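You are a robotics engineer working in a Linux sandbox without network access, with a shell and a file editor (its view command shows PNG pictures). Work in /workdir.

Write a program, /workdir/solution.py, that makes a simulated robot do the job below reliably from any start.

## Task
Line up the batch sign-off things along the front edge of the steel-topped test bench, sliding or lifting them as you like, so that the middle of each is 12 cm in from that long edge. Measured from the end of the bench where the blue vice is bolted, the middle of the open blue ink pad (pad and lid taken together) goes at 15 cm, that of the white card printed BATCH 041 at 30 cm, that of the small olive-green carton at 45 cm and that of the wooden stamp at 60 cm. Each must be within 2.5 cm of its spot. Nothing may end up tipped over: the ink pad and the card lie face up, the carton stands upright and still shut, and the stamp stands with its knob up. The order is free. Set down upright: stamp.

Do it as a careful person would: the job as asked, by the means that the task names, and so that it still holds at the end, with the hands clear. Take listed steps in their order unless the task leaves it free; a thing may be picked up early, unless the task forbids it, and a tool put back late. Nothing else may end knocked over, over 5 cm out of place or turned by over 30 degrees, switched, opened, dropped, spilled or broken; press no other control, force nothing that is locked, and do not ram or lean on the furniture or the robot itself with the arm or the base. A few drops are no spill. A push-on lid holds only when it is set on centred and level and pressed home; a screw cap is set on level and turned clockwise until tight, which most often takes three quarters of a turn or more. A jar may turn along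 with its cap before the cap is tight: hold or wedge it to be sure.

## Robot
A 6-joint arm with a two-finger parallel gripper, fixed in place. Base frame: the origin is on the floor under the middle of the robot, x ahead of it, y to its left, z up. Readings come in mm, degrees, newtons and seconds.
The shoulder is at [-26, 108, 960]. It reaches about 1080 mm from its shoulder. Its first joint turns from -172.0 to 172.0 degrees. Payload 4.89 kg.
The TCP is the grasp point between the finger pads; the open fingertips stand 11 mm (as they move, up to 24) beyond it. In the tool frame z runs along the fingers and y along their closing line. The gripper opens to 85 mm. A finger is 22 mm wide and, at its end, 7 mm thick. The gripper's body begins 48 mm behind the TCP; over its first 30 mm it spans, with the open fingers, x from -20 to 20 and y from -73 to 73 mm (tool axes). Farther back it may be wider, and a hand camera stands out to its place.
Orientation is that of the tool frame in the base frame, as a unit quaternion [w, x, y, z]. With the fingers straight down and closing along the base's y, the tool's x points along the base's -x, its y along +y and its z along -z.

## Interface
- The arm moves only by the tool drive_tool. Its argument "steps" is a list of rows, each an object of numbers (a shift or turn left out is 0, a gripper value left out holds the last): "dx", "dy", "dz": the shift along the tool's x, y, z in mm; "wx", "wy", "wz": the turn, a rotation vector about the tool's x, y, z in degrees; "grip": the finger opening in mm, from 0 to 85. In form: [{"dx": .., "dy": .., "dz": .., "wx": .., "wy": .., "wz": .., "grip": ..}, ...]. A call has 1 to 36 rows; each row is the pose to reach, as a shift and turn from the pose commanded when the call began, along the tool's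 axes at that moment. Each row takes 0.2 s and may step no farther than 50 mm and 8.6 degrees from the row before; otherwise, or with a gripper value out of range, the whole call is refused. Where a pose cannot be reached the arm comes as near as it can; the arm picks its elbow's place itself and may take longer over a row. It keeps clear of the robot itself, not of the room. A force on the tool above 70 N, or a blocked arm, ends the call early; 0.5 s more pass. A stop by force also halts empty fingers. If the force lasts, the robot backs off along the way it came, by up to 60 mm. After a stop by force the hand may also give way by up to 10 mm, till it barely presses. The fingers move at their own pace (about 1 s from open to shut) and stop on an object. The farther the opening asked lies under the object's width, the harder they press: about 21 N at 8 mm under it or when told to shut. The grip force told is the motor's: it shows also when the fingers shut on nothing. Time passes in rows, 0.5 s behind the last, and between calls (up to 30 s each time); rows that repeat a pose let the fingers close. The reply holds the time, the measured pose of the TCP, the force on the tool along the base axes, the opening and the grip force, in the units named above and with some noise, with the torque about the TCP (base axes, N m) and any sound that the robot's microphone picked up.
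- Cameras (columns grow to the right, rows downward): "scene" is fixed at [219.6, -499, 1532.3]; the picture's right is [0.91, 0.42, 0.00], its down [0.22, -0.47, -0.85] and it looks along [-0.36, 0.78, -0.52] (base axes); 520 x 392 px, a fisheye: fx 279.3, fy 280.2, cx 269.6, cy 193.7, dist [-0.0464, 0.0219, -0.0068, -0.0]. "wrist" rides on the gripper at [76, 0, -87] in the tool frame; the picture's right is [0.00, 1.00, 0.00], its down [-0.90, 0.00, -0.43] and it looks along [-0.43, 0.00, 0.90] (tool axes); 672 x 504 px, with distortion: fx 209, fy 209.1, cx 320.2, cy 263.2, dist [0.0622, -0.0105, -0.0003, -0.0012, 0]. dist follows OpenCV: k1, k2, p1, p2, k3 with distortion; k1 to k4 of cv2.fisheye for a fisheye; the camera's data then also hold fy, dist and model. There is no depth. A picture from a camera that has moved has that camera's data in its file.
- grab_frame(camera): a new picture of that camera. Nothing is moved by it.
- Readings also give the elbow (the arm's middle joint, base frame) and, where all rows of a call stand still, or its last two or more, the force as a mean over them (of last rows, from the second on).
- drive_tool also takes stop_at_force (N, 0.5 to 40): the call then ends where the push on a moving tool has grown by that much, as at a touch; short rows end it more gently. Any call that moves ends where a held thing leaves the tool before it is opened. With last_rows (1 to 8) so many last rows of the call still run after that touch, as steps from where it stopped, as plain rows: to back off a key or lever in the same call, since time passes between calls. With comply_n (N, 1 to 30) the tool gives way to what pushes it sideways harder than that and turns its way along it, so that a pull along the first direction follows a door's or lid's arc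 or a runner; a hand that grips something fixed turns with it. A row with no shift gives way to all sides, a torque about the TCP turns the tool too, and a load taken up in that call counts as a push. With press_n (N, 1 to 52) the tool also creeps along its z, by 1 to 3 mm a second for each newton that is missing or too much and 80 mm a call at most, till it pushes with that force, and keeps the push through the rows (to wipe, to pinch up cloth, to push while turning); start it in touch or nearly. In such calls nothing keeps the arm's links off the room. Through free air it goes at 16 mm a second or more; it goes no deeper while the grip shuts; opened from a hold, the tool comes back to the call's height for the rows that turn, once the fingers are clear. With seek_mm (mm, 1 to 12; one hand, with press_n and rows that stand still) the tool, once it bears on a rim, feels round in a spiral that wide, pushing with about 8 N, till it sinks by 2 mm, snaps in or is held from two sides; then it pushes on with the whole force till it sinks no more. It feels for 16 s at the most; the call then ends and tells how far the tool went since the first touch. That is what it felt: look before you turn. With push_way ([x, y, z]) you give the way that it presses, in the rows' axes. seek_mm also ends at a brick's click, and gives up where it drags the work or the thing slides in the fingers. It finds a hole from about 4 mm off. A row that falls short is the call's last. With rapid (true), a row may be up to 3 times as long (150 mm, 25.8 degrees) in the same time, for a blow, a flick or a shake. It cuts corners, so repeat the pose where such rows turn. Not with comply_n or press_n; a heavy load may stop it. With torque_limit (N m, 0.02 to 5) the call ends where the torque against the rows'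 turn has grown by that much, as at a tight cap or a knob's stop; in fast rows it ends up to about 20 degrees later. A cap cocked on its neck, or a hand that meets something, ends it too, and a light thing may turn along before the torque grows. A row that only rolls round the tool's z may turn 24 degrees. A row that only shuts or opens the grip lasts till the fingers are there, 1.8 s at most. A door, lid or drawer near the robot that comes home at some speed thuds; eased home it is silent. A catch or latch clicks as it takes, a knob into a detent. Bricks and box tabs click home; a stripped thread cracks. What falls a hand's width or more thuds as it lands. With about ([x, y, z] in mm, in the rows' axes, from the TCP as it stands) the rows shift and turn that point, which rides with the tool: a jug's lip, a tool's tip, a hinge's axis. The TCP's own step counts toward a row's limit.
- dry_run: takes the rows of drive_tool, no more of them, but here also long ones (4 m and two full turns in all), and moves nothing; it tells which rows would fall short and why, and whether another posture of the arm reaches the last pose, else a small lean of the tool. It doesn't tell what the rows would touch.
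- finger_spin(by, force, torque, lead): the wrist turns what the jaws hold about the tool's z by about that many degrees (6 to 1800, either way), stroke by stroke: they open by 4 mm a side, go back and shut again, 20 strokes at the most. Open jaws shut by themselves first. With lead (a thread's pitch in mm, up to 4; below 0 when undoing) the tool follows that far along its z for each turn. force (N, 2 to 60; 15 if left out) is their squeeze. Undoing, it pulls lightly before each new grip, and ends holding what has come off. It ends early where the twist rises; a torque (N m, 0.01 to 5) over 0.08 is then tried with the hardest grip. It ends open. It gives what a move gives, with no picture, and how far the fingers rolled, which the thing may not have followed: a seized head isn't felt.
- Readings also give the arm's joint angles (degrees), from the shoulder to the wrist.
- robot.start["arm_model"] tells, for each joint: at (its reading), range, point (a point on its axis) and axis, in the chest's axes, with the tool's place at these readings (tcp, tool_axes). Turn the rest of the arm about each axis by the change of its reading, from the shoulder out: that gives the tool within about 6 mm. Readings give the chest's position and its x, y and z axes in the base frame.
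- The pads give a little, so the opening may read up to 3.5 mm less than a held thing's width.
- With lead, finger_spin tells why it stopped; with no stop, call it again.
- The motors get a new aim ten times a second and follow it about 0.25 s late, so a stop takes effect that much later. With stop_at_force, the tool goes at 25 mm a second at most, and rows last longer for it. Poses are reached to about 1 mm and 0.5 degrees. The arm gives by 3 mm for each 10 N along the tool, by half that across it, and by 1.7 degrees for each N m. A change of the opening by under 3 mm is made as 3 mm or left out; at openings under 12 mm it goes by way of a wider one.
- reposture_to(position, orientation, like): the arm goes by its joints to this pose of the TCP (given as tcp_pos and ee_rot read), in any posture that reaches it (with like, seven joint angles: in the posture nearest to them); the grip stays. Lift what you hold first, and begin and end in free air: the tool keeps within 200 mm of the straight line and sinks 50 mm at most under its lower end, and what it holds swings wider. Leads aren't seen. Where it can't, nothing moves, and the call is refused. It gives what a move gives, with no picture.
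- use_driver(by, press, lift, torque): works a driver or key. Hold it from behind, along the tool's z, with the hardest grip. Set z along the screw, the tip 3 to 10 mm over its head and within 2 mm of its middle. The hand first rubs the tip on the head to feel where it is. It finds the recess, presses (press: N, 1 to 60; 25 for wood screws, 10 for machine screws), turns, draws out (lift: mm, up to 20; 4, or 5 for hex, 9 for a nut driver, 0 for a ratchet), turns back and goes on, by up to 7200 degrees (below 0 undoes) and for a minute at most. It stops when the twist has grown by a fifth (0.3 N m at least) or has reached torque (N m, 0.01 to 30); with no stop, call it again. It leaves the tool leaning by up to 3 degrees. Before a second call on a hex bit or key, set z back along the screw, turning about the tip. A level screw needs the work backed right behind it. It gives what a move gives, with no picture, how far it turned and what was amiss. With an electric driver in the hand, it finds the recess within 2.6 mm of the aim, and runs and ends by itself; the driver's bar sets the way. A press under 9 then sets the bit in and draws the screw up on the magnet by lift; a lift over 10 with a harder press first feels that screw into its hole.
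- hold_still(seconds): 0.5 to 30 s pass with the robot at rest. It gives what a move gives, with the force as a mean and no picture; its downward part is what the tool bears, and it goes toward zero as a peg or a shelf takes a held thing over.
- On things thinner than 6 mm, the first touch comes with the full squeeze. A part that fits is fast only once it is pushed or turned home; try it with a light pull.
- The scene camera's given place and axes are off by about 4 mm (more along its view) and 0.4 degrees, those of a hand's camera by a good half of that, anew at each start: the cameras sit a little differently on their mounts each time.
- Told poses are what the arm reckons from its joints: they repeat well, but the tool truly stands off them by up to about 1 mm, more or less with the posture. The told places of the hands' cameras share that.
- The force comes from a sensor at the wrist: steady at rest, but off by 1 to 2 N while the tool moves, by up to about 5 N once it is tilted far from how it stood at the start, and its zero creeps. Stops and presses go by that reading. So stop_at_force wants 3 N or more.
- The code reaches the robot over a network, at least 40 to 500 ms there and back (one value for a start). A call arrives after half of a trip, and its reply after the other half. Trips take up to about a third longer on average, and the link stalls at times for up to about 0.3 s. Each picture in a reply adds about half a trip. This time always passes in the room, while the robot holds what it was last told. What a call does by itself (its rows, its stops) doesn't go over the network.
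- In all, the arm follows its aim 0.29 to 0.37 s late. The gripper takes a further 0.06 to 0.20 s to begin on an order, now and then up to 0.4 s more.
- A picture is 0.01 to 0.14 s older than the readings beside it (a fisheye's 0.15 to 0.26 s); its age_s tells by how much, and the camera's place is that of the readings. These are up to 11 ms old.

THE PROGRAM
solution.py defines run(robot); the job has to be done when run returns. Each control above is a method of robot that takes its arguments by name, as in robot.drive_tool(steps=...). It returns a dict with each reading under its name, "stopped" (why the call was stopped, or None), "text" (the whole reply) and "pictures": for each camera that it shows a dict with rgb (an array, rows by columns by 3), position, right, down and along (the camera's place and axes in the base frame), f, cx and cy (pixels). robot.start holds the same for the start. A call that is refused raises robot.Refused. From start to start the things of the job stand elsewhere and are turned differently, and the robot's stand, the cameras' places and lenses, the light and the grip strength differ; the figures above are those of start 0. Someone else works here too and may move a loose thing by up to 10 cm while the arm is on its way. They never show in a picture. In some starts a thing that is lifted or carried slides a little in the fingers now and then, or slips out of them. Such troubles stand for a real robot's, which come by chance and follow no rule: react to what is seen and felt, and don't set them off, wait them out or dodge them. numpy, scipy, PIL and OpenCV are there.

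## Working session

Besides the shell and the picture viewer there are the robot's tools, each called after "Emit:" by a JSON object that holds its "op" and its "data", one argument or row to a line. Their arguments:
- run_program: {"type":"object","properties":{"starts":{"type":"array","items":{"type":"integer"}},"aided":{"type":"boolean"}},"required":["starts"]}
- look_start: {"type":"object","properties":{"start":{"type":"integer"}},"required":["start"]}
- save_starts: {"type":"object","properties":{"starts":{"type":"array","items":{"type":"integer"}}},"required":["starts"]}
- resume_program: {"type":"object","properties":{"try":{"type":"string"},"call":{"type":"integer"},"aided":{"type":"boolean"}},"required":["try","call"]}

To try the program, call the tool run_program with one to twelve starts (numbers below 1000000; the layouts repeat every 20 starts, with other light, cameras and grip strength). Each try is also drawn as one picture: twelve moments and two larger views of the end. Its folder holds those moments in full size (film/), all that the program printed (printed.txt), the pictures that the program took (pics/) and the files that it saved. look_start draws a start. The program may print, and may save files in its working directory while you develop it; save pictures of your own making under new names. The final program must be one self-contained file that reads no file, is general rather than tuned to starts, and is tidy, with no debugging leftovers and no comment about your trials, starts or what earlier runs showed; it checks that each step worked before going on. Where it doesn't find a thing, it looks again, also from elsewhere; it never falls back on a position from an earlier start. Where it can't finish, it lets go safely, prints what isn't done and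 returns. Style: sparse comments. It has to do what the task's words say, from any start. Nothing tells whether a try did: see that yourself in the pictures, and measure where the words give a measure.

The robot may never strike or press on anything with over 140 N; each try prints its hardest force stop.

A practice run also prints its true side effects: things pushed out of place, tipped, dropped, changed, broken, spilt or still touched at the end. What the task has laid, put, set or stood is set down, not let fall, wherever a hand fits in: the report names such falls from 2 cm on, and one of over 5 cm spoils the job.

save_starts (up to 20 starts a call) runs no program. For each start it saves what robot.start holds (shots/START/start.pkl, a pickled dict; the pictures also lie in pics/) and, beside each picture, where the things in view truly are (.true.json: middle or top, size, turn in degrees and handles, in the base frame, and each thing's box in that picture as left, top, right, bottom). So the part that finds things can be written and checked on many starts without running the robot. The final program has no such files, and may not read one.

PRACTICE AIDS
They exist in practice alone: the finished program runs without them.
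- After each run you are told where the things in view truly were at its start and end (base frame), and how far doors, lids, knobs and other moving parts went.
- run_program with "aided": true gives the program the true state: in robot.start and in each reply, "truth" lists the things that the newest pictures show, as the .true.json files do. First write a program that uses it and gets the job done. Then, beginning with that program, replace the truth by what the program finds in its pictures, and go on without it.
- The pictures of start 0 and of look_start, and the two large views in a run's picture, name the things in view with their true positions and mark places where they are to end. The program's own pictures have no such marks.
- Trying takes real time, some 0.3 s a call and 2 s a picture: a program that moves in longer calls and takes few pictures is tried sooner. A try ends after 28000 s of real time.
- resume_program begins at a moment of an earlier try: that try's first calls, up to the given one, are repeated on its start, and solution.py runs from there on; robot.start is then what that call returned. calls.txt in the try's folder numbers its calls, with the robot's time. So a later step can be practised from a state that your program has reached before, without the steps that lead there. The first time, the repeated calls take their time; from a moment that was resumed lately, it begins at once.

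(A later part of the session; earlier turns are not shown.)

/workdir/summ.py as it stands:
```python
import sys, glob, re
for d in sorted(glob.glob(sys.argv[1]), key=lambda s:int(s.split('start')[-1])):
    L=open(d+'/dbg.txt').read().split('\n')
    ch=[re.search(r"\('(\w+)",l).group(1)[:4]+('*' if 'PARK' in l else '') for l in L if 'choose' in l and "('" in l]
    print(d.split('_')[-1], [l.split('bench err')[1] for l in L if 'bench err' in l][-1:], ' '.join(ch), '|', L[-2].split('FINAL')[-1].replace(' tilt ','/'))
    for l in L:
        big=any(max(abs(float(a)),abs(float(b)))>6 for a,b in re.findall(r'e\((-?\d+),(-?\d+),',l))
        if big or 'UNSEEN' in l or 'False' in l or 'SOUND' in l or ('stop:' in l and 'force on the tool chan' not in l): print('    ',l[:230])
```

```bash
cd /workdir && python3 summ.py 'runs/013_*'
```

```text
start11 [' [ 3.2 -6.5 -0.7] 0.0 side -2.1 rise 0.0'] batc* cart* ink ink batc cart stam |  ink pad 6/0 | batch card 10/0 | carton 7/0 | stamp 5/0 pics 37 cpu 12
      34   88.1     stop: stopped in row 6: the held thing left the too [718.4, 560.1, 842.4] [-0.3, -1.1, 2.7] 56.0
      68  154.0 approach False ink pad [619  99 110] e(-0,-3,-0)
      99  232.5     stop: stopped in row 6: the held thing left the too [589.0, 515.9, 842.7] [0.9, -0.2, 0.9] 56.0
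start21 [' [ 4.  -0.7 -1.7] -0.07 side -3.0 rise -0.2'] batc* ink ink ink ink batc cart stam |  ink pad 5/0 | batch card 1/0 | carton 1/0 | stamp 4/0 pics 38 cpu 11
      28   72.7     stop: stopped in row 5: the held thing left the too [610.8, 504.2, 841.1] [-0.1, -0.4, 0.4] 56.8
      44  100.5 approach False ink pad [667  99 117] e(-0,1,0)
      55  122.7     stop: stopped in row 6: the held thing left the too [700.4, 222.0, 853.1] [0.3, -0.5, 1.5] 63.6
      70  152.1     stop: stopped in row 6: the held thing left the too [704.4, 221.1, 853.3] [-0.5, -0.7, 1.0] 63.1
     106  237.1     stop: stopped in row 6: the held thing left the too [489.2, 485.2, 841.4] [1.1, -0.3, 0.6] 56.1
start24 [' [ 3.6 -1.2 -1.1] -0.09 side 0.8 rise 4.5'] batc* batc* ink ink ink batc cart stam |  ink pad 6/0 | batch card 5/0 | carton 2/0 | stamp 5/0 pics 38 cpu 11
      64  177.1     stop: stopped in row 20: the held thing left the to [363.4, 611.0, 856.4] [-0.3, -0.2, -0.5] 63.2
      79  210.8 approach False ink pad [166 184  74] e(-0,2,0)
     108  287.2     stop: stopped in row 6: the held thing left the too [489.1, 484.2, 846.5] [0.2, -0.1, -0.2] 23.5
start26 [' [ 3.2 -5.4 -0.9] -0.09 side -1.9 rise -4.0'] batc* batc* ink ink ink ink batc cart stam stam |  ink pad 6/0 | batch card 10/0 | carton 7/0 | stamp 8/0 pics 50 cpu 15
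      72  182.3     stop: stopped in row 13: the held thing left the to [774.6, 331.6, 852.2] [0.1, 0.0, -0.1] 62.8
      90  215.0     stop: stopped in row 6: the held thing left the too [773.0, 364.8, 852.4] [0.4, -0.2, 0.0] 62.8
     110  253.8     stop: stopped in row 18: the held thing left the to [661.5, 488.0, 852.7] [0.5, -0.5, 0.5] 62.8
     188  440.1     stop: stopped in row 15: the held thing left the to [811.3, 213.2, 894.5] [0.4, -0.4, -0.1] 22.0
start27 [' [ 4.3 -3.6 -1.3] -0.02 side -1.2 rise 2.8'] batc* ink batc cart stam |  ink pad 7/0 | batch card 7/0 | carton 5/0 | stamp 6/0 pics 28 cpu 9
      68  166.1     stop: stopped in row 5: the held thing left the too [521.5, 517.4, 842.5] [0.3, 0.3, 1.1] 55.7
start31 [' [ 3.8 -2.2 -1.3] -0.05 side -1.3 rise 0.3'] batc* cart* ink ink batc cart stam |  ink pad 4/0 | batch card 5/0 | carton 5/0 | stamp 4/0 pics 36 cpu 12
      31   86.9     stop: stopped in row 5: the held thing left the too [728.5, 553.3, 842.1] [-0.7, 0.7, 2.6] 55.4
      65  160.2 approach False ink pad [724 147 111] e(1,0,-0)
      96  246.1     stop: stopped in row 6: the held thing left the too [592.8, 518.1, 842.4] [0.2, -0.2, 0.7] 56.4
start32 [' [ 4.3 -4.1 -1.1] -0.01 side -0.5 rise 2.3'] batc* ink batc cart stam |  ink pad 6/0 | batch card 6/0 | carton 8/0 | stamp 5/0 pics 28 cpu 8
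      67  149.8     stop: stopped in row 6: the held thing left the too [522.7, 446.3, 842.9] [0.2, 0.4, 0.4] 56.4
start37 [' [ 2.6 -2.6 -1.4] 0.01 side -3.7 rise -2.7'] batc* ink batc cart stam |  ink pad 5/0 | batch card 7/0 | carton 4/0 | stamp 3/0 pics 28 cpu 8
      26   66.2     stop: stopped in row 6: the held thing left the too [632.9, 499.1, 842.0] [-0.3, 0.0, 1.0] 56.2
      66  156.3     stop: stopped in row 6: the held thing left the too [520.0, 448.5, 843.3] [0.0, 0.1, 0.2] 56.6
```

```bash
cd /workdir && wc -l src/*.py && cat src/a_head.py src/b_things.py src/d_arm.py
```

```text
   61 src/a_head.py
   83 src/b_things.py
  217 src/c_vision.py
   99 src/d_arm.py
  219 src/e_plan.py
  371 src/f_job.py
 1050 total
"""Line up the ink pad, batch card, carton and stamp along the front edge of the test bench.

Bench frame: u runs along the front edge from the vice end, v inward, z up from the top (mm).
A pose is (u, v, heading in degrees); a thing's x axis is the hand's heading when it is held.
"""
from dataclasses import dataclass, field
from itertools import combinations, product

import cv2
import numpy as np
from scipy import fft, ndimage, optimize, sparse
from scipy.sparse.csgraph import dijkstra
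from scipy.spatial.transform import Rotation


class Trouble(Exception):
    """The job cannot be carried on."""


def unit(deg):
    return np.array([np.cos(np.radians(deg)), np.sin(np.radians(deg))])


def wrap(deg, period=360):
    return (deg + period / 2) % period - period / 2


def ramp(x, lo, hi):
    return np.clip((x - lo) / (hi - lo), 0, 1)


def posed(points, pose):
    """Plane points of a body at one pose (n, 2) or at many (..., n, 2)."""
    pose = np.asarray(pose, float)[..., None, :]
    c, s = np.cos(np.radians(pose[..., 2])), np.sin(np.radians(pose[..., 2]))
    x, y = points[:, 0], points[:, 1]
    return np.stack([pose[..., 0] + c * x - s * y, pose[..., 1] + s * x + c * y], -1)


def patch(hx, hy, x=0, y=0, step=4):
    """Points that fill a rectangle of these half sizes."""
    xs, ys = (np.linspace(-h, h, int(2 * h / step) + 2) for h in (hx, hy))
    return np.stack(np.meshgrid(xs + x, ys + y), -1).reshape(-1, 2)


def outline(hx, hy, x=0, y=0, step=3):
    """Points round a rectangle, each with the direction of its normal."""
    xs, ys = (np.linspace(-h, h, int(2 * h / step) + 2) for h in (hx, hy))
    return np.array([(x + a, y + s * hy, 90) for a in xs for s in (-1, 1)]
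                    + [(x + s * hx, y + b, 0) for b in ys for s in (-1, 1)])


def circle(radius):
    return np.array([(*radius * unit(a), a) for a in range(0, 360, 9)])


def fingertip(opening):
    """How far the fingertips stand beyond the TCP: they swing on 57 mm links."""
    return np.sqrt(57.15 ** 2 - (opening / 2 - 4.9) ** 2) - 31.6


@dataclass(frozen=True)
class Hold:
    """A way to take a thing: the hand's turn and place in the thing's frame, and its openings."""
    turn: float
    height: float
    opening: float
    closed: float
    side: float = 0

    def hand(self, poses):
        poses = np.asarray(poses, float)
        at = posed(np.array([[0, self.side]]), poses)[..., 0, :]
        return np.concatenate([at, poses[..., 2:] + self.turn], -1)

    def held(self, hand):
        heading = hand[2] - self.turn
        return np.r_[hand[:2] - self.side * unit(heading + 90), heading]


@dataclass(eq=False)
class Block:
    """Something that takes up room on the bench."""
    name: str
    half: tuple       # half sizes of its footprint
    height: float
    pose: np.ndarray = field(default=None, kw_only=True)

    def distance(self, u, v):
        """Signed distance from its footprint."""
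        du, dv = u - self.pose[0], v - self.pose[1]
        c, s = unit(self.pose[2])
        x, y = np.abs(c * du + s * dv) - self.half[0], np.abs(c * dv - s * du) - self.half[1]
        return np.hypot(x.clip(0), y.clip(0)) + np.maximum(x, y).clip(None, 0)


@dataclass(eq=False)
class Thing(Block):
    spot: tuple       # where its middle belongs
    square: float     # the heading it should have there
    width: float      # between the fingers; 0 for a thing that is slid
    holds: list
    looks: list       # (feature, height, weight, points) as seen from above
    period: int       # its looks repeat after this turn
    sure: float       # least score of a sighting
    slant: float      # most slant (a tangent) at which a sighting counts
    seen: bool = False
    tries: int = 0
    missed: list = field(default_factory=list)    # holds that failed

    def off_spot(self):
        return np.hypot(*(self.pose[:2] - self.spot))


def job_things():
    # The pad is held across its tin, with one finger down inside the open lid.
    lid_rim = outline(53, 34, 0, -36)
    pad = Thing(
        'ink pad', (55, 72), 16, (150, 120), 90, 75, [Hold(a, 17.5, 85, 63, side=34) for a in (0, 180)],
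        [('blue', 13, 0.45, patch(46, 27, 0, 35.5)), ('blue', 13, 0.3, outline(48, 29, 0, 35.5)),
         ('blue', 13, -0.4, outline(52.5, 33.5, 0, 35.5)), ('rim', 7, 0.25, lid_rim[lid_rim[:, 1] < -8])],
        period=360, sure=0.65, slant=1.2)
    card = Thing(
        'batch card', (38, 63.5), 2, (300, 120), 0, 0,
        [Hold(a, 2 + fingertip(gap), gap, gap) for a, gap in
         ((0, 56), (180, 56), (0, 24), (180, 24), (90, 24), (270, 24))],
        [('edge', 2, 0.6, outline(38, 63.5)), ('print', 2, 0.4, patch(3, 42, 23)),
         ('print', 2, -0.4, patch(18, 54, -11, step=6)), ('tinted', 2, -0.4, patch(34, 60, step=8)),
         ('rim', 2, -0.3, outline(38, 63.5))],
        period=360, sure=0.48, slant=1.3)
    carton = Thing(
        'carton', (45, 25), 84, (450, 120), 0, 50, [Hold(a, 65, 70, 42) for a in (0, 180)],
        [('buff', 84, 0.4, patch(42, 22)), ('edge', 84, 0.6, outline(45, 25)), ('wood', 84, -0.4, patch(42, 22))],
        period=180, sure=0.72, slant=0.9)
    stamp = Thing(
        'stamp', (31, 18), 78, (600, 120), 0, 32,
        [Hold(a, 64, 56, 22) for a in (0, 180, 90, 270, 45, 135, 225, 315)],
        [('wood', 66, 0.25, np.r_[circle(13), circle(8)]), ('edge', 66, 0.25, circle(15.5)),
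         ('wood', 24, 0.25, patch(28, 12)), ('edge', 24, 0.25, outline(30.5, 15)),
         ('tinted', 24, -0.25, outline(40, 25))],
        period=180, sure=0.62, slant=0.7)
    return [pad, card, carton, stamp]


FINGERS_DOWN = Rotation.from_matrix(np.diag([-1.0, 1, -1]))
WIDE = 85


class Arm:
    """Moves the hand through poses (u, v, z, heading, roll, pitch) in a chosen upright frame."""

    def __init__(self, robot):
        self.robot = robot
        self.state = robot.start
        self.frame = Frame(np.zeros(3), 0)
        model = robot.start['arm_model']
        points, axes = np.array(model['point']), np.array(model['axis'])
        self.pivot = np.array(robot.start['chest position']) + points[0]
        self.offset = abs((points[6] - points[0]) @ axes[1])
        self.links = sum(np.linalg.norm(np.cross(points[b] - points[a], axes[1])) for a, b in ((1, 3), (3, 4)))
        self.wrist = np.linalg.norm(np.cross(points[6] - points[5], axes[6]))
        self.tool = np.linalg.norm(np.cross(np.array(model['tcp']) - points[5], axes[5]))

    def polar(self, uv):
        """Distance and heading from the arm's first axis."""
        d = np.asarray(uv)[..., :2] - self.frame.from_base(self.pivot)[:2]
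        heading = np.degrees(np.arctan2(d[..., 1], d[..., 0]))
        return np.hypot(d[..., 0], d[..., 1]), wrap(heading + self.frame.heading) - self.frame.heading

    def reach(self, z, lean=0):
        """The farthest distance at this height, with the fingers leaning outward by so much."""
        out, up = self.tool * unit(90 - lean)
        rise = self.frame.origin[2] + z + up - self.pivot[2]
        return np.hypot(np.sqrt((self.links - 9) ** 2 - rise ** 2) + self.wrist + out, self.offset)

    def can_turn_to(self, hand):
        return np.abs(hand[..., 2] - self.polar(hand)[1] + 10) < 155

    def orientation(self):
        w, x, y, z = self.state['ee_rot']
        return Rotation.from_quat([x, y, z, w])

    def pose(self):
        at = self.frame.from_base(self.state['tcp_pos'])
        turn = self.orientation() * FINGERS_DOWN.inv()
        _, _, z, w = turn.as_quat()
        yaw = 2 * np.degrees(np.arctan2(z, w))
        tilt = (Rotation.from_euler('z', -yaw, degrees=True) * turn).as_rotvec(degrees=True)
        middle = self.polar(at)[1] - 10
        return np.r_[at, middle + wrap(yaw - self.frame.heading - middle), tilt[:2]]

    def row(self, pose):
        back = self.orientation().inv()
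        turn = (Rotation.from_euler('z', pose[3] + self.frame.heading, degrees=True)
                * Rotation.from_rotvec([*pose[4:], 0], degrees=True) * FINGERS_DOWN)
        shift = back.apply(self.frame.to_base(pose[:3]) - self.state['tcp_pos'])
        return dict(zip(('dx', 'dy', 'dz', 'wx', 'wy', 'wz'),
                        map(float, np.r_[shift, (back * turn).as_rotvec(degrees=True)])))

    def drive(self, rows, **options):
        self.state = self.robot.drive_tool(steps=rows, **options)
        return not self.state['stopped']

    def follow(self, poses, step=36, turn=7, **options):
        """Go through the poses by at most this step and turn a row; False if stopped or short."""
        path = np.array([self.pose()] + [np.r_[p, np.zeros(6 - len(p))] for p in poses])
        legs = np.diff(path, axis=0)
        times = np.r_[0, np.cumsum(np.maximum(np.linalg.norm(legs[:, :3], axis=1) / step,
                                              np.linalg.norm(legs[:, 3:], axis=1) / turn) + 1e-6)]
        count = int(np.ceil(times[-1])) + 2
        pace = np.minimum(np.minimum(np.arange(1, count + 1), np.arange(count, 0, -1)) / 3, 1)
        stations = np.cumsum(pace) / pace.sum() * times[-1]
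        path = np.stack([np.interp(stations, times, column) for column in path.T], -1)
        path = np.r_[path, path[-1:]]
        for part in np.array_split(path, int(np.ceil(len(path) / min(36, 165 // turn)))):
            if not self.drive([self.row(p) for p in part], **options):
                return False
        miss = self.pose() - path[-1]
        return np.linalg.norm(miss[:3]) < 6 and np.linalg.norm(miss[3:]) < 4

    def at_height(self, z):
        pose = self.pose()
        pose[2] = z
        return pose

    def within_reach(self, pose, lean=0):
        """The pose, drawn in toward the arm as far as needed."""
        pose = np.array(pose, float)
        distance, heading = self.polar(pose)
        pose[:2] -= max(0, distance - self.reach(pose[2], lean)) * unit(heading)
        return pose

    def grip(self, opening):
        if abs(self.state['grip_width'] - opening) > 2:
            self.drive([{'grip': float(opening)}])

    def holding(self, width):
        return abs(self.state['grip_width'] - width + 1) < 5 and self.state['gripper_force'] > 5

    def picture(self):
        return self.robot.grab_frame(camera='wrist')['pictures']['wrist']
```

```bash
cd /workdir && cat src/f_job.py
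```

```text
HOVER = 130           # the hand clears everything on the strip at this height
CAMERA_BEHIND = 76
PRESS = 14            # newtons on the card while it is slid
CLOSE, NEAR, ANYWHERE = 20, 130, 2000    # how far from its last place a thing is sought
GOOD, GOOD_ENOUGH = 9, 16
MOST_MOVES = 40


class Job:
    def __init__(self, robot):
        self.robot = robot
        self.arm = Arm(robot)
        self.things = job_things()
        self.bench = None
        self.sideways = self.rise = 0.0
        self.tint = None

    # Looking

    def view(self):
        self.arm.grip(WIDE)
        view = View(self.arm.picture())
        view.position += (0, 0, self.rise) - self.sideways * view.axes[0]
        return view

    def travel(self, pose, lean=0):
        """Go to a pose by way of a safe height."""
        arm = self.arm
        self.withdraw()
        if not arm.follow([arm.within_reach(pose, lean)]) and arm.state['stopped']:
            raise Trouble('the arm was stopped on its way')

    def view_from(self, u, v, z):
        """A picture with the camera over this place and the fingers at this height."""
        self.travel([u, v + CAMERA_BEHIND, z, 90])
        return self.view()

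    def front_rim(self, view, span=4):
        """A point of the front edge abreast of the camera, and the edge's heading, in the arm's frame."""
        frame = self.arm.frame
        rim = find_rim(view, frame, np.arange(90 - span, 90.5 + span), lambda p: np.abs(p[:, 1]) < 150)
        if rim is None or rim[2] < 300:
            return None
        normal, u = unit(rim[0]), frame.from_base(view.position)[0]
        return np.array([u, (rim[1] - u * normal[0]) / normal[1], 0]), rim[0] - 90

    def set_frame(self, origin, turn=0.0):
        frame = self.arm.frame
        self.arm.frame = Frame(frame.to_base(origin), wrap(frame.heading + turn))

    def find_front(self, view, level):
        """From a first glimpse of the edge, set the frame on it and return two views of it."""
        arm = self.arm
        arm.frame = Frame(np.array([*arm.pivot[:2], level - 280]), 0)
        rim = find_rim(view, arm.frame, range(-120, 121), lambda p: np.hypot(*p.T) > 250)
        if rim is None or not 200 < rim[1] < 800:
            return None
        self.set_frame([*rim[1] * unit(rim[0]), 0], rim[0] - 90)
        outer = self.view_from(0, -80, 280)
        rim = self.front_rim(outer, 8)
        if rim is None:
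            return None
        self.set_frame(*rim)
        inner = self.view_from(0, 110, 280)
        rims = [self.front_rim(v) for v in (outer, inner)]
        if None in rims:
            return None
        eyes = [arm.frame.from_base(v.position) for v in (outer, inner)]
        slopes = [(eye[1] - rim[0][1]) / eye[2] for eye, rim in zip(eyes, rims)]
        z = (rims[1][0][1] - rims[0][0][1]) / (slopes[0] - slopes[1])
        if abs(z) > 130:
            return None
        self.set_frame([0, rims[0][0][1] + slopes[0] * z, z])
        return [outer, inner]

    def find_end(self, view):
        """Move along the edge to the end with the vice, set the frame there and return its view."""
        def end(view):
            rim = find_rim(view, self.arm.frame, range(-2, 3), lambda p: (p[:, 1] > 15) & (p[:, 1] < 240))
            if rim is None or rim[2] < 120 or abs(rim[0]) > 3:
                return None
            return (rim[1] - 100 * unit(rim[0])[1]) / unit(rim[0])[0]

        for attempt in range(5):
            u = end(view)
            here = self.arm.frame.from_base(view.position)[0]
            if u is None or attempt % 2:
                u = here - 200
            view = self.view_from(u + 70, 100 + 15 * attempt, 260)
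            u, rim = end(view), self.front_rim(view)
            if u is not None and rim is not None:
                self.set_frame([u, rim[0][1], 0])
                if shows_vice(view, self.arm.frame):
                    return view
        return None

    def find_bench(self):
        arm = self.arm
        home = arm.pose()
        level = max(home[2], 1090)
        view = View(self.robot.start['pictures']['wrist'])
        for heading in (None, 45, 0, 80, -45):
            if heading is not None:
                arm.frame = Frame(np.array([*arm.pivot[:2], level - 280]), 0)
                self.travel([*520 * unit(heading), 280, heading])
                view = self.view()
            views = self.find_front(view, level)
            corner = views and self.find_end(views[-1])
            if corner:
                break
        else:
            raise Trouble('the bench with the vice was not found')
        views += [corner, self.view_from(560, 90, 230)]
        self.sideways = sideways_error(views, np.array(arm.state['tcp_pos']))
        for view in views:
            view.position -= self.sideways * view.axes[0]
        self.set_frame([self.sideways, 0, 0])
        near, far = self.front_rim(corner), self.front_rim(views[-1])
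        if near and far:
            slope = (far[0][1] - near[0][1]) / (far[0][0] - near[0][0])
            self.set_frame([0, near[0][1] - slope * near[0][0], 0], np.degrees(np.arctan(slope)))
        self.bench = arm.frame
        colours = [c for c in (steel_colour(v, self.bench) for v in views) if c is not None]
        self.tint = np.median([c / c[1] for c in colours], 0)
        for view in views[1:]:
            self.spot_things(view, self.things, ANYWHERE)

    def feel_height(self):
        """Touch the bare top, since the pictures give its height only roughly."""
        arm = self.arm
        free = distance_map([t for t in self.things if t.pose is not None])
        places = np.array(list(product(range(120, 700, 20), range(50, 220, 20))), float)
        for _ in range(3):
            room = least(free, patch(45, 60, step=15), places, 0.0)
            place = places[np.argmax(np.minimum(room, 120) - places[:, 1] / 20)]
            self.travel([*place, HOVER, 90])
            arm.grip(30)
            arm.follow([[*place, fingertip(30) - 15, 90]], step=6, stop_at_force=4)
            touched, z = arm.state['stopped'], arm.pose()[2] - fingertip(30)
            self.withdraw()
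            if touched and abs(z) < 13:
                self.rise += z
                self.set_frame([0, 0, z])
                self.bench = arm.frame
                return
            places = places[np.linalg.norm(places - place, axis=1) > 90]
        raise Trouble('the top of the bench was not felt')

    def spot_things(self, view, things, radius=NEAR):
        """Update the things that this picture shows well; for the others, note where they seem to be."""
        colour = steel_colour(view, self.bench)
        steel = self.tint * (160 if colour is None else colour[1])
        eye = self.bench.from_base(view.position)
        span = 1.5 * eye[2]
        hints = {}
        for thing in things:
            window = np.array([max(eye[0] - span, 0), eye[0] + span, max(eye[1] - span, -10), STRIP + 90])
            if thing.pose is not None:
                near = np.repeat(thing.pose[:2], 2) + (-radius, radius, -radius, radius)
                window = np.where((1, 0, 1, 0), np.maximum(window, near), np.minimum(window, near))
            if window[1] - window[0] < 10 or window[3] - window[2] < 10:
                continue
            taller = [t for t in self.things if t.seen and t.height > thing.height]
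            score, pose = match(thing, view, self.bench, steel, window, taller, radius == CLOSE)
            if score < 0.75 * thing.sure:
                continue
            slant = np.hypot(*(pose[:2] - eye[:2])) / (eye[2] - thing.looks[0][1])
            if score >= thing.sure and slant <= thing.slant:
                thing.pose, thing.seen = pose, True
            else:
                hints[thing] = pose
        return hints

    def look_for(self, thing):
        """Look from several places near where the thing was, then along the whole strip."""
        def look(u, v, z, radius):
            view = self.view_from(u, v, z)
            return self.spot_things(view, [t for t in self.things if not t.seen], radius).get(thing)

        stations = []
        if thing.pose is not None:
            u, v = thing.pose[:2]
            stations = [(u + du, v + dv, z, NEAR) for du, dv, z in
                        ((0, -20, 200), (110, -10, 170), (-110, -10, 170), (0, 50, 200), (0, -80, 200))]
        stations += [(u, v, 220, ANYWHERE) for u, v in
                     ((800, 70), (550, 190), (330, 190), (120, 120), (400, 50), (650, 50), (800, 200), (950, 90))]
        for station in stations:
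            hint = look(*station)
            if not thing.seen and hint is not None:
                look(hint[0], hint[1] - 20, 160, ANYWHERE)
            if thing.seen:
                return

    def survey(self):
        """See every thing afresh: someone may have moved it."""
        self.withdraw()
        for thing in self.things:
            thing.seen = False
        here = self.arm.pose()[0]
        for thing in sorted(self.things, key=lambda t: 0 if t.pose is None else abs(t.pose[0] - here)):
            if not thing.seen:
                self.look_for(thing)

    # Handling

    def withdraw(self):
        """Rise straight up, clear of everything."""
        arm = self.arm
        for _ in range(3):
            if arm.pose()[2] > HOVER - 5:
                return
            arm.follow([arm.at_height(HOVER)], step=20)
        if arm.pose()[2] < HOVER - 15:
            raise Trouble('the hand could not rise')

    def lean_for(self, hand):
        """The outward lean that brings a far place within reach, and its roll and pitch."""
        distance, heading = self.arm.polar(hand)
        lean = next((a for a in range(0, 35, 5) if self.arm.reach(HOVER, a) >= distance), 35)
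        return lean, lean * unit(heading - hand[2] - 90)

    def approach(self, move):
        """Come to just over the thing, looking on the way; False if things no longer stand as planned."""
        arm, thing = self.arm, move.thing
        before = {t: t.pose for t in self.things if t.pose is not None}
        hand = move.hold.hand(move.path[0])
        lean, tilt = self.lean_for(hand)
        hover = [*hand[:2], HOVER, hand[2], *tilt]

        def change():
            return np.r_[thing.pose[:2] - move.path[0, :2], wrap(thing.pose[2] - move.path[0, 2], thing.period)]

        def as_planned():
            return (thing.seen and length(change()) < 12
                    and all(np.hypot(*(t.pose - pose)[:2]) < 12 for t, pose in before.items()))

        self.travel(hover, lean)
        thing.seen = False
        self.spot_things(self.view(), list(before))
        if as_planned() and thing.width:
            arm.follow([arm.at_height(max(thing.height + 24, 65))], step=6, stop_at_force=4)
            thing.seen = False
            self.spot_things(self.view(), [thing], CLOSE)
        if not thing.seen:
            self.look_for(thing)
            if as_planned():
                self.travel(hover, lean)
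        if not as_planned():
            return False
        move.path[0] += change()
        return True

    def take(self, thing, hold, hand, tilt):
        """Lower the open hand round the thing and close it."""
        arm = self.arm
        arm.grip(hold.opening)
        if not arm.follow([[*hand[:2], arm.pose()[2], hand[2], *tilt]]):
            return False
        arm.follow([[*hand[:2], hold.height, hand[2], *tilt]], step=6, stop_at_force=4)
        if arm.pose()[2] > hold.height + 3:
            return False
        if thing.height < 20:
            # The tips swing down as they close; rise with them, so that they stay off the lid's floor.
            gaps = np.linspace(hold.opening, thing.width + 1, 4)[1:]
            z = arm.pose()[2]
            for gap in gaps:
                row = arm.row(arm.at_height(z + fingertip(gap) - fingertip(hold.opening)))
                arm.drive([row | {'grip': float(gap)}])
        arm.grip(hold.closed)
        return arm.holding(thing.width)

    def set_down(self, floor):
        """Lower what is held until the bench bears it."""
        arm = self.arm
        arm.follow([arm.at_height(floor - 8)], step=3, stop_at_force=4)

    def carry(self, move):
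        """Lift the thing a little and set it down at the path's end; False if it was not taken."""
        arm, thing, hold = self.arm, move.thing, move.hold
        hands = hold.hand(move.path)
        tilt = self.lean_for(hands[0])[1]
        taken = self.take(thing, hold, hands[0], tilt)
        if taken:
            floor = arm.pose()[2]
            way = [[*hand[:2], floor + LIFT, hand[2], *tilt] for hand in hands]
            if arm.follow(way[:1], step=5) and arm.holding(thing.width):
                arm.follow(way[1:], step=14, turn=4.5)
            if arm.holding(thing.width):
                self.set_down(floor)
            thing.pose = hold.held(arm.pose()[[0, 1, 3]])
        arm.grip(hold.opening)
        return taken

    def slide(self, move):
        """Press on the flat thing with both fingertips and draw it along; False if that was hindered."""
        arm, thing, hold = self.arm, move.thing, move.hold
        hands = hold.hand(move.path)
        arm.grip(hold.opening)
        if not arm.follow([[*hands[0, :2], arm.pose()[2], hands[0, 2]]]):
            return False
        arm.follow([[*hands[0, :2], hold.height - 6, hands[0, 2]]], step=6, stop_at_force=4)
        if not arm.state['stopped'] or arm.pose()[2] > hold.height + 4:
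            return False
        arm.drive([{}] * 8, press_n=PRESS)
        z = arm.pose()[2]
        slid = arm.follow([[*hand[:2], z, hand[2]] for hand in hands[1:]], step=4, turn=2,
                          press_n=PRESS, stop_at_force=15)
        thing.pose = hold.held(arm.pose()[[0, 1, 3]])
        arm.follow([arm.at_height(z + 8)], step=4)
        arm.grip(hold.opening + 6)
        return slid

    # The job

    def choose(self, todo, waiting):
        """The next move, and the thing for which the way is being cleared, if any."""
        for margin in (9, 4, 0):
            for thing in sorted(todo, key=lambda t: (t.tries // 4, t is not waiting)):
                move = (Planner(self.arm, thing, self.things, margin).plan()
                        or make_way(self.arm, thing, self.things, margin))
                if move:
                    return move, (None if move.thing is thing else thing)
        return None, None

    def line_up(self):
        self.find_bench()
        for thing in self.things:
            if not thing.seen:
                self.look_for(thing)
        self.feel_height()
        self.survey()
        waiting = None
        for _ in range(MOST_MOVES):
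            todo = [t for t in self.things if t.seen and t.off_spot() > (GOOD if t.tries < 3 else GOOD_ENOUGH)]
            move, waiting = self.choose(todo, waiting)
            if move is None:
                break
            if self.approach(move):
                move.thing.tries += 1
                if not (self.carry if move.thing.width else self.slide)(move):
                    move.thing.missed.append(move.hold)
                self.survey()
        self.withdraw()

    def let_go(self):
        """Set down whatever is still held and take the hand clear."""
        arm = self.arm
        if self.bench is not None:
            if arm.state['gripper_force'] > 5 and arm.state['grip_width'] > 10:
                self.set_down(arm.pose()[2] - LIFT)
                arm.grip(min(arm.state['grip_width'] + 20, WIDE))
            arm.follow([arm.at_height(max(arm.pose()[2], HOVER))], step=20)

    def report(self):
        for thing in self.things:
            if not thing.seen:
                print(f'Not done: the {thing.name} was not seen standing right on the bench.')
            elif thing.off_spot() > GOOD_ENOUGH:
                print(f'Not done: the {thing.name} is {thing.off_spot():.0f} mm from its spot.')
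            else:
                print(f'The {thing.name} is in place, {thing.off_spot():.0f} mm from its spot.')


def run(robot):
    job = Job(robot)
    try:
        job.line_up()
    except (Trouble, robot.Refused) as trouble:
        print(f'Stopped: {trouble}.')
        job.let_go()
    job.report()
```

```bash
cd /workdir && cat src/c_vision.py
```

```text
# The open hand in the wrist picture, in units of the focal length from the picture's centre.
HAND_IN_PICTURE = np.array([(-1.8, 1.1), (-1.15, 0.45), (-0.75, 0.33), (-0.52, 0.12), (-0.30, 0.12),
                            (-0.30, 0.64), (0.30, 0.64), (0.30, 0.12), (0.52, 0.12), (0.75, 0.33),
                            (1.15, 0.45), (1.8, 1.1), (1.8, 2), (-1.8, 2)])
PIXEL = 1.5


@dataclass
class Frame:
    """An upright frame: its origin and the heading of its first axis in the base frame."""
    origin: np.ndarray
    heading: float

    @property
    def axes(self):
        return Rotation.from_euler('z', self.heading, degrees=True).as_matrix()

    def to_base(self, p):
        return np.asarray(p, float) @ self.axes.T + self.origin

    def from_base(self, p):
        return (np.asarray(p, float) - self.origin) @ self.axes


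class View:
    """A wrist picture that can be redrawn as a top view of any level plane."""

    def __init__(self, picture):
        self.position = np.array(picture['position'], float)
        self.axes = np.array([picture['right'], picture['down'], picture['along']], float)
        self.focal = np.array([picture['f'], picture.get('fy', picture['f'])], float)
        self.centre = np.array([picture['cx'], picture['cy']], float)
        self.dist = np.r_[picture.get('dist', []), np.zeros(5)][:5]
        self.rgb = cv2.GaussianBlur(np.asarray(picture['rgb'], np.float32), (0, 0), 0.6)
        self.clear = np.ones(self.rgb.shape[:2], np.uint8)
        cv2.fillPoly(self.clear, [np.int32(HAND_IN_PICTURE * self.focal + self.centre)], 0)

    def top_view(self, frame, us, vs, z=0):
        """Colours at the grid us by vs (rows follow v), and where they are seen."""
        u, v = np.meshgrid(us, vs)
        q = (frame.to_base(np.stack([u, v, np.full(u.shape, z)], -1)) - self.position) @ self.axes.T
        depth = np.maximum(q[..., 2], 1)
        x, y = q[..., 0] / depth, q[..., 1] / depth
        r2 = np.minimum(x * x + y * y, 4.5)
        k1, k2, p1, p2, k3 = self.dist
        gain = 1 + r2 * (k1 + r2 * (k2 + r2 * k3))
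        bent = np.stack([x * gain + 2 * p1 * x * y + p2 * (r2 + 2 * x * x),
                         y * gain + 2 * p2 * x * y + p1 * (r2 + 2 * y * y)], -1)
        at = np.clip(bent * self.focal + self.centre, -9, 9999).astype(np.float32)
        seen = (cv2.remap(self.clear, at, None, cv2.INTER_NEAREST) > 0) & (r2 < 4.5)
        return cv2.remap(self.rgb, at, None, cv2.INTER_LINEAR, borderMode=cv2.BORDER_REPLICATE), seen


def gradient(image, sigma):
    smooth = cv2.GaussianBlur(image, (0, 0), sigma)
    return (cv2.Sobel(smooth, cv2.CV_32F, 1, 0) + 1j * cv2.Sobel(smooth, cv2.CV_32F, 0, 1)) / 8


def find_rim(view, frame, normals, keep=None):
    """The strongest straight border of a bright top in the frame's plane, among these inward normals.

    Returns the normal's heading, the line's offset along it and the line's length, or None.
    """
    step = 3
    eye = frame.from_base(view.position)
    us, vs = (c + np.arange(-600, 600, step) for c in eye[:2])
    rgb, seen = view.top_view(frame, us, vs)
    grey = rgb.mean(-1)
    slope = gradient(np.log(grey + 20), 1.2)
    rows, cols = np.nonzero(ndimage.binary_erosion(seen, iterations=4) & (np.abs(slope) > 0.04))
    points = np.stack([us[cols], vs[rows]], -1)
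    facing = np.degrees(np.angle(slope[rows, cols]))
    weight = np.abs(slope[rows, cols]) * grey[rows, cols]
    if keep is not None:
        weight = weight * keep(points)
    best, line = 0, None
    for normal in normals:
        near = np.abs(wrap(facing - normal)) < 15
        offset = points[near] @ unit(normal)
        votes, bins = np.histogram(offset, np.arange(-2000, 2000, step), weights=weight[near])
        votes = ndimage.gaussian_filter1d(votes, 1)
        if votes.max() > best:
            best, line = votes.max(), (normal, bins[votes.argmax()] + step / 2)
    if line is None:
        return None
    normal, offset = line
    for _ in range(3):
        on = (np.abs(points @ unit(normal) - offset) < 7) & (np.abs(wrap(facing - normal)) < 25) & (weight > 0)
        if on.sum() < 30:
            return None
        middle = np.average(points[on], 0, weight[on] ** 2)
        across = np.linalg.eigh(np.cov(points[on].T, aweights=weight[on] ** 2))[1][:, 0]
        normal += wrap(np.degrees(np.arctan2(across[1], across[0])) - normal, 180)
        offset = middle @ unit(normal)
    return normal, offset, 6 * len(np.unique(points[on] @ unit(normal + 90) // 6))


def sideways_error(views, tcp):
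    """How far to its right the camera draws things, from the symmetry of the open fingers."""
    view = views[-1]
    grey = np.max([v.rgb.mean(-1) for v in views], 0)
    top, bottom = (view.centre[1] + view.focal[1] * np.array([0.2, 0.4])).astype(int)
    slope = gradient(np.log(grey + 10), 1).real[top:bottom].mean(0)
    right, _, depth = view.axes @ (tcp - view.position)
    shifts, reach = np.arange(-0.05, 0.05, 0.0005)[:, None], np.arange(0.3, 0.42, 0.002)
    faces = [np.interp(view.centre[0] + view.focal[0] * (right / depth + shifts + side * reach),
                       np.arange(len(slope)), np.maximum(-side * slope, 0)) for side in (-1, 1)]
    return 1.2 * depth * shifts[(faces[0] * faces[1]).sum(1).argmax(), 0]


def shows_vice(view, bench):
    """Whether a large blue thing stands at this end, with the top ending beside it."""
    us, vs = np.arange(-110, 300, 5), np.arange(20, 520, 5)
    rgb, seen = view.top_view(bench, us, vs)
    steel = steel_colour(view, bench)
    beyond = seen & np.outer(vs < 200, us < -10)
    if steel is None or beyond.sum() < 50 or np.median(rgb[beyond].mean(1)) > 0.7 * steel.mean():
        return False
    log = np.log((cv2.blur(rgb, (3, 3)) + 4) / (steel + 4))
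    return 25 * (seen & (log[..., 2] - log[..., 0] > 0.22) & np.outer(vs > 200, us > 0)).sum() > 2500


def steel_colour(view, bench):
    u = bench.from_base(view.position)[0]
    rgb, seen = view.top_view(bench, np.arange(max(u - 350, 10), u + 350, 5), np.arange(10, 280, 5))
    rgb = rgb[seen]
    if len(rgb) < 100:
        return None
    rgb = rgb[rgb.max(1) <= np.percentile(rgb.max(1), 70)]
    grey = rgb.mean(1)
    rgb = rgb[grey >= np.median(grey)]
    return np.median(rgb / rgb[:, 1:2], 0) * np.median(rgb[:, 1])


def features(rgb, seen, steel):
    """Feature maps of a top view; colours are taken relative to the bare steel."""
    log = np.log((rgb + 4) / (steel + 4)).astype(np.float32)
    light = log.mean(-1)
    coloured = ramp(rgb.min(-1), 235, 205) * ramp(light, -2.0, -1.5)
    red, blue = (cv2.GaussianBlur((log[..., i] - log[..., 1]) * coloured, (0, 0), 0.7) for i in (0, 2))
    slopes = [gradient(light, 0.7), gradient(blue, 0.7), gradient(red, 0.7)]
    power = sum(np.abs(s) ** 2 for s in slopes)
    hollow = cv2.morphologyEx(light, cv2.MORPH_BLACKHAT, np.ones((7, 7), np.uint8))
    paper = ramp(light + hollow, -0.9, -0.4)
    maps = {
        'blue': ramp(blue - red, 0.15, 0.5),
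        'buff': ramp(-blue, 0.1, 0.19) * ramp(red, -0.1, -0.04),
        'wood': ramp(red - blue, 0.3, 0.45) * ramp(red, 0.03, 0.1) * ramp(red, 0.6, 0.45),
        'tinted': ramp(np.hypot(red, blue), 0.14, 0.24),
        'rim': ramp(hollow, 0.05, 0.35),
        'print': ramp(cv2.GaussianBlur(np.minimum(hollow, 0.4) * paper, (0, 0), 1.5), 0.04, 0.13),
        'edge': sum(s ** 2 for s in slopes) / (power + 0.025 ** 2),
    }
    return {name: m * seen for name, m in maps.items()} | {'seen': seen.astype(np.float32)}


def term_weights(feature, weight, points, heading):
    each = np.full(len(points), weight / len(points))
    return each * np.exp(-2j * np.radians(points[:, 2] + heading)) if feature == 'edge' else each


def rough_matches(thing, maps, us, vs, allowed, count=3):
    """The best poses on a coarse grid, by correlating the thing's looks with the maps."""
    step = 2 * PIXEL
    size = allowed[::2, ::2].shape
    shape = [fft.next_fast_len(n + 32) for n in size]
    spectra = {(f, z): fft.fft2(ndimage.gaussian_filter(maps[z][f], 1.2)[::2, ::2].astype(np.complex64), shape)
               for f, z, _, _ in thing.looks}
    best, turn = np.full(size, -1.0), np.zeros(size)
    for heading in range(0, thing.period, 5):
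        kernels = {key: np.zeros(shape, np.complex64) for key in spectra}
        for f, z, weight, points in thing.looks:
            col, row = -np.rint(posed(points, (0, 0, heading)) / step).astype(int).T
            np.add.at(kernels[f, z], (row, col), term_weights(f, weight, points, heading))
        score = fft.ifft2(sum(spectra[k] * fft.fft2(kernels[k]) for k in spectra)).real[:size[0], :size[1]]
        turn[score > best] = heading
        best = np.maximum(best, score)
    peaks = np.argwhere((best == ndimage.maximum_filter(best, 7)) & allowed[::2, ::2] & (best > thing.sure / 2))
    peaks = sorted(peaks, key=lambda p: -best[tuple(p)])[:count]
    return [np.array([us[2 * c], vs[2 * r], turn[r, c]]) for r, c in peaks]


def match(thing, view, bench, steel, window, taller=(), close=False):
    """The thing's best (score, pose) with its middle in the window (u0, u1, v0, v1), not under a taller thing.

    From close up, the fingers may hide much of it.
    """
    margin = np.hypot(*thing.half) + 12
    us = np.arange(window[0] - margin, window[1] + margin, PIXEL)
    vs = np.arange(window[2] - margin, window[3] + margin, PIXEL)
    maps = {z: features(*view.top_view(bench, us, vs, z), steel) for z in {term[1] for term in thing.looks}}
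    allowed = np.outer((vs >= window[2]) & (vs <= window[3]), (us >= window[0]) & (us <= window[1]))
    for other in taller:
        allowed &= other.distance(us, vs[:, None]) > 0

    def sample(feature, z, points, pose):
        col, row = ((posed(points, pose) - (us[0], vs[0])) / PIXEL).T
        return ndimage.map_coordinates(maps[z][feature], [row, col], order=1)

    def terms(pose):
        return np.array([(sample(f, z, points, pose) @ term_weights(f, weight, points, pose[2])).real
                         for f, z, weight, points in thing.looks])

    weights = np.array([term[2] for term in thing.looks])
    found = [(0.0, None)]
    for start in rough_matches(thing, maps, us, vs, allowed):
        simplex = start + np.r_[np.zeros((1, 3)), 2.5 * np.eye(3)]
        fit = optimize.minimize(lambda p: -terms(p).sum(), start, method='Nelder-Mead',
                                options={'initial_simplex': simplex, 'xatol': 0.1, 'fatol': 1e-3})
        shown = np.array([sample('seen', z, points, fit.x).mean() for _, z, _, points in thing.looks])
        if shown.min() > (0.35 if close else 0.75):
            values = terms(fit.x) / (shown if close else 1)
            if (values / weights)[weights > 0].min() > 0.3:
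                found.append((values.sum(), fit.x))
    return max(found, key=lambda f: f[0])
```

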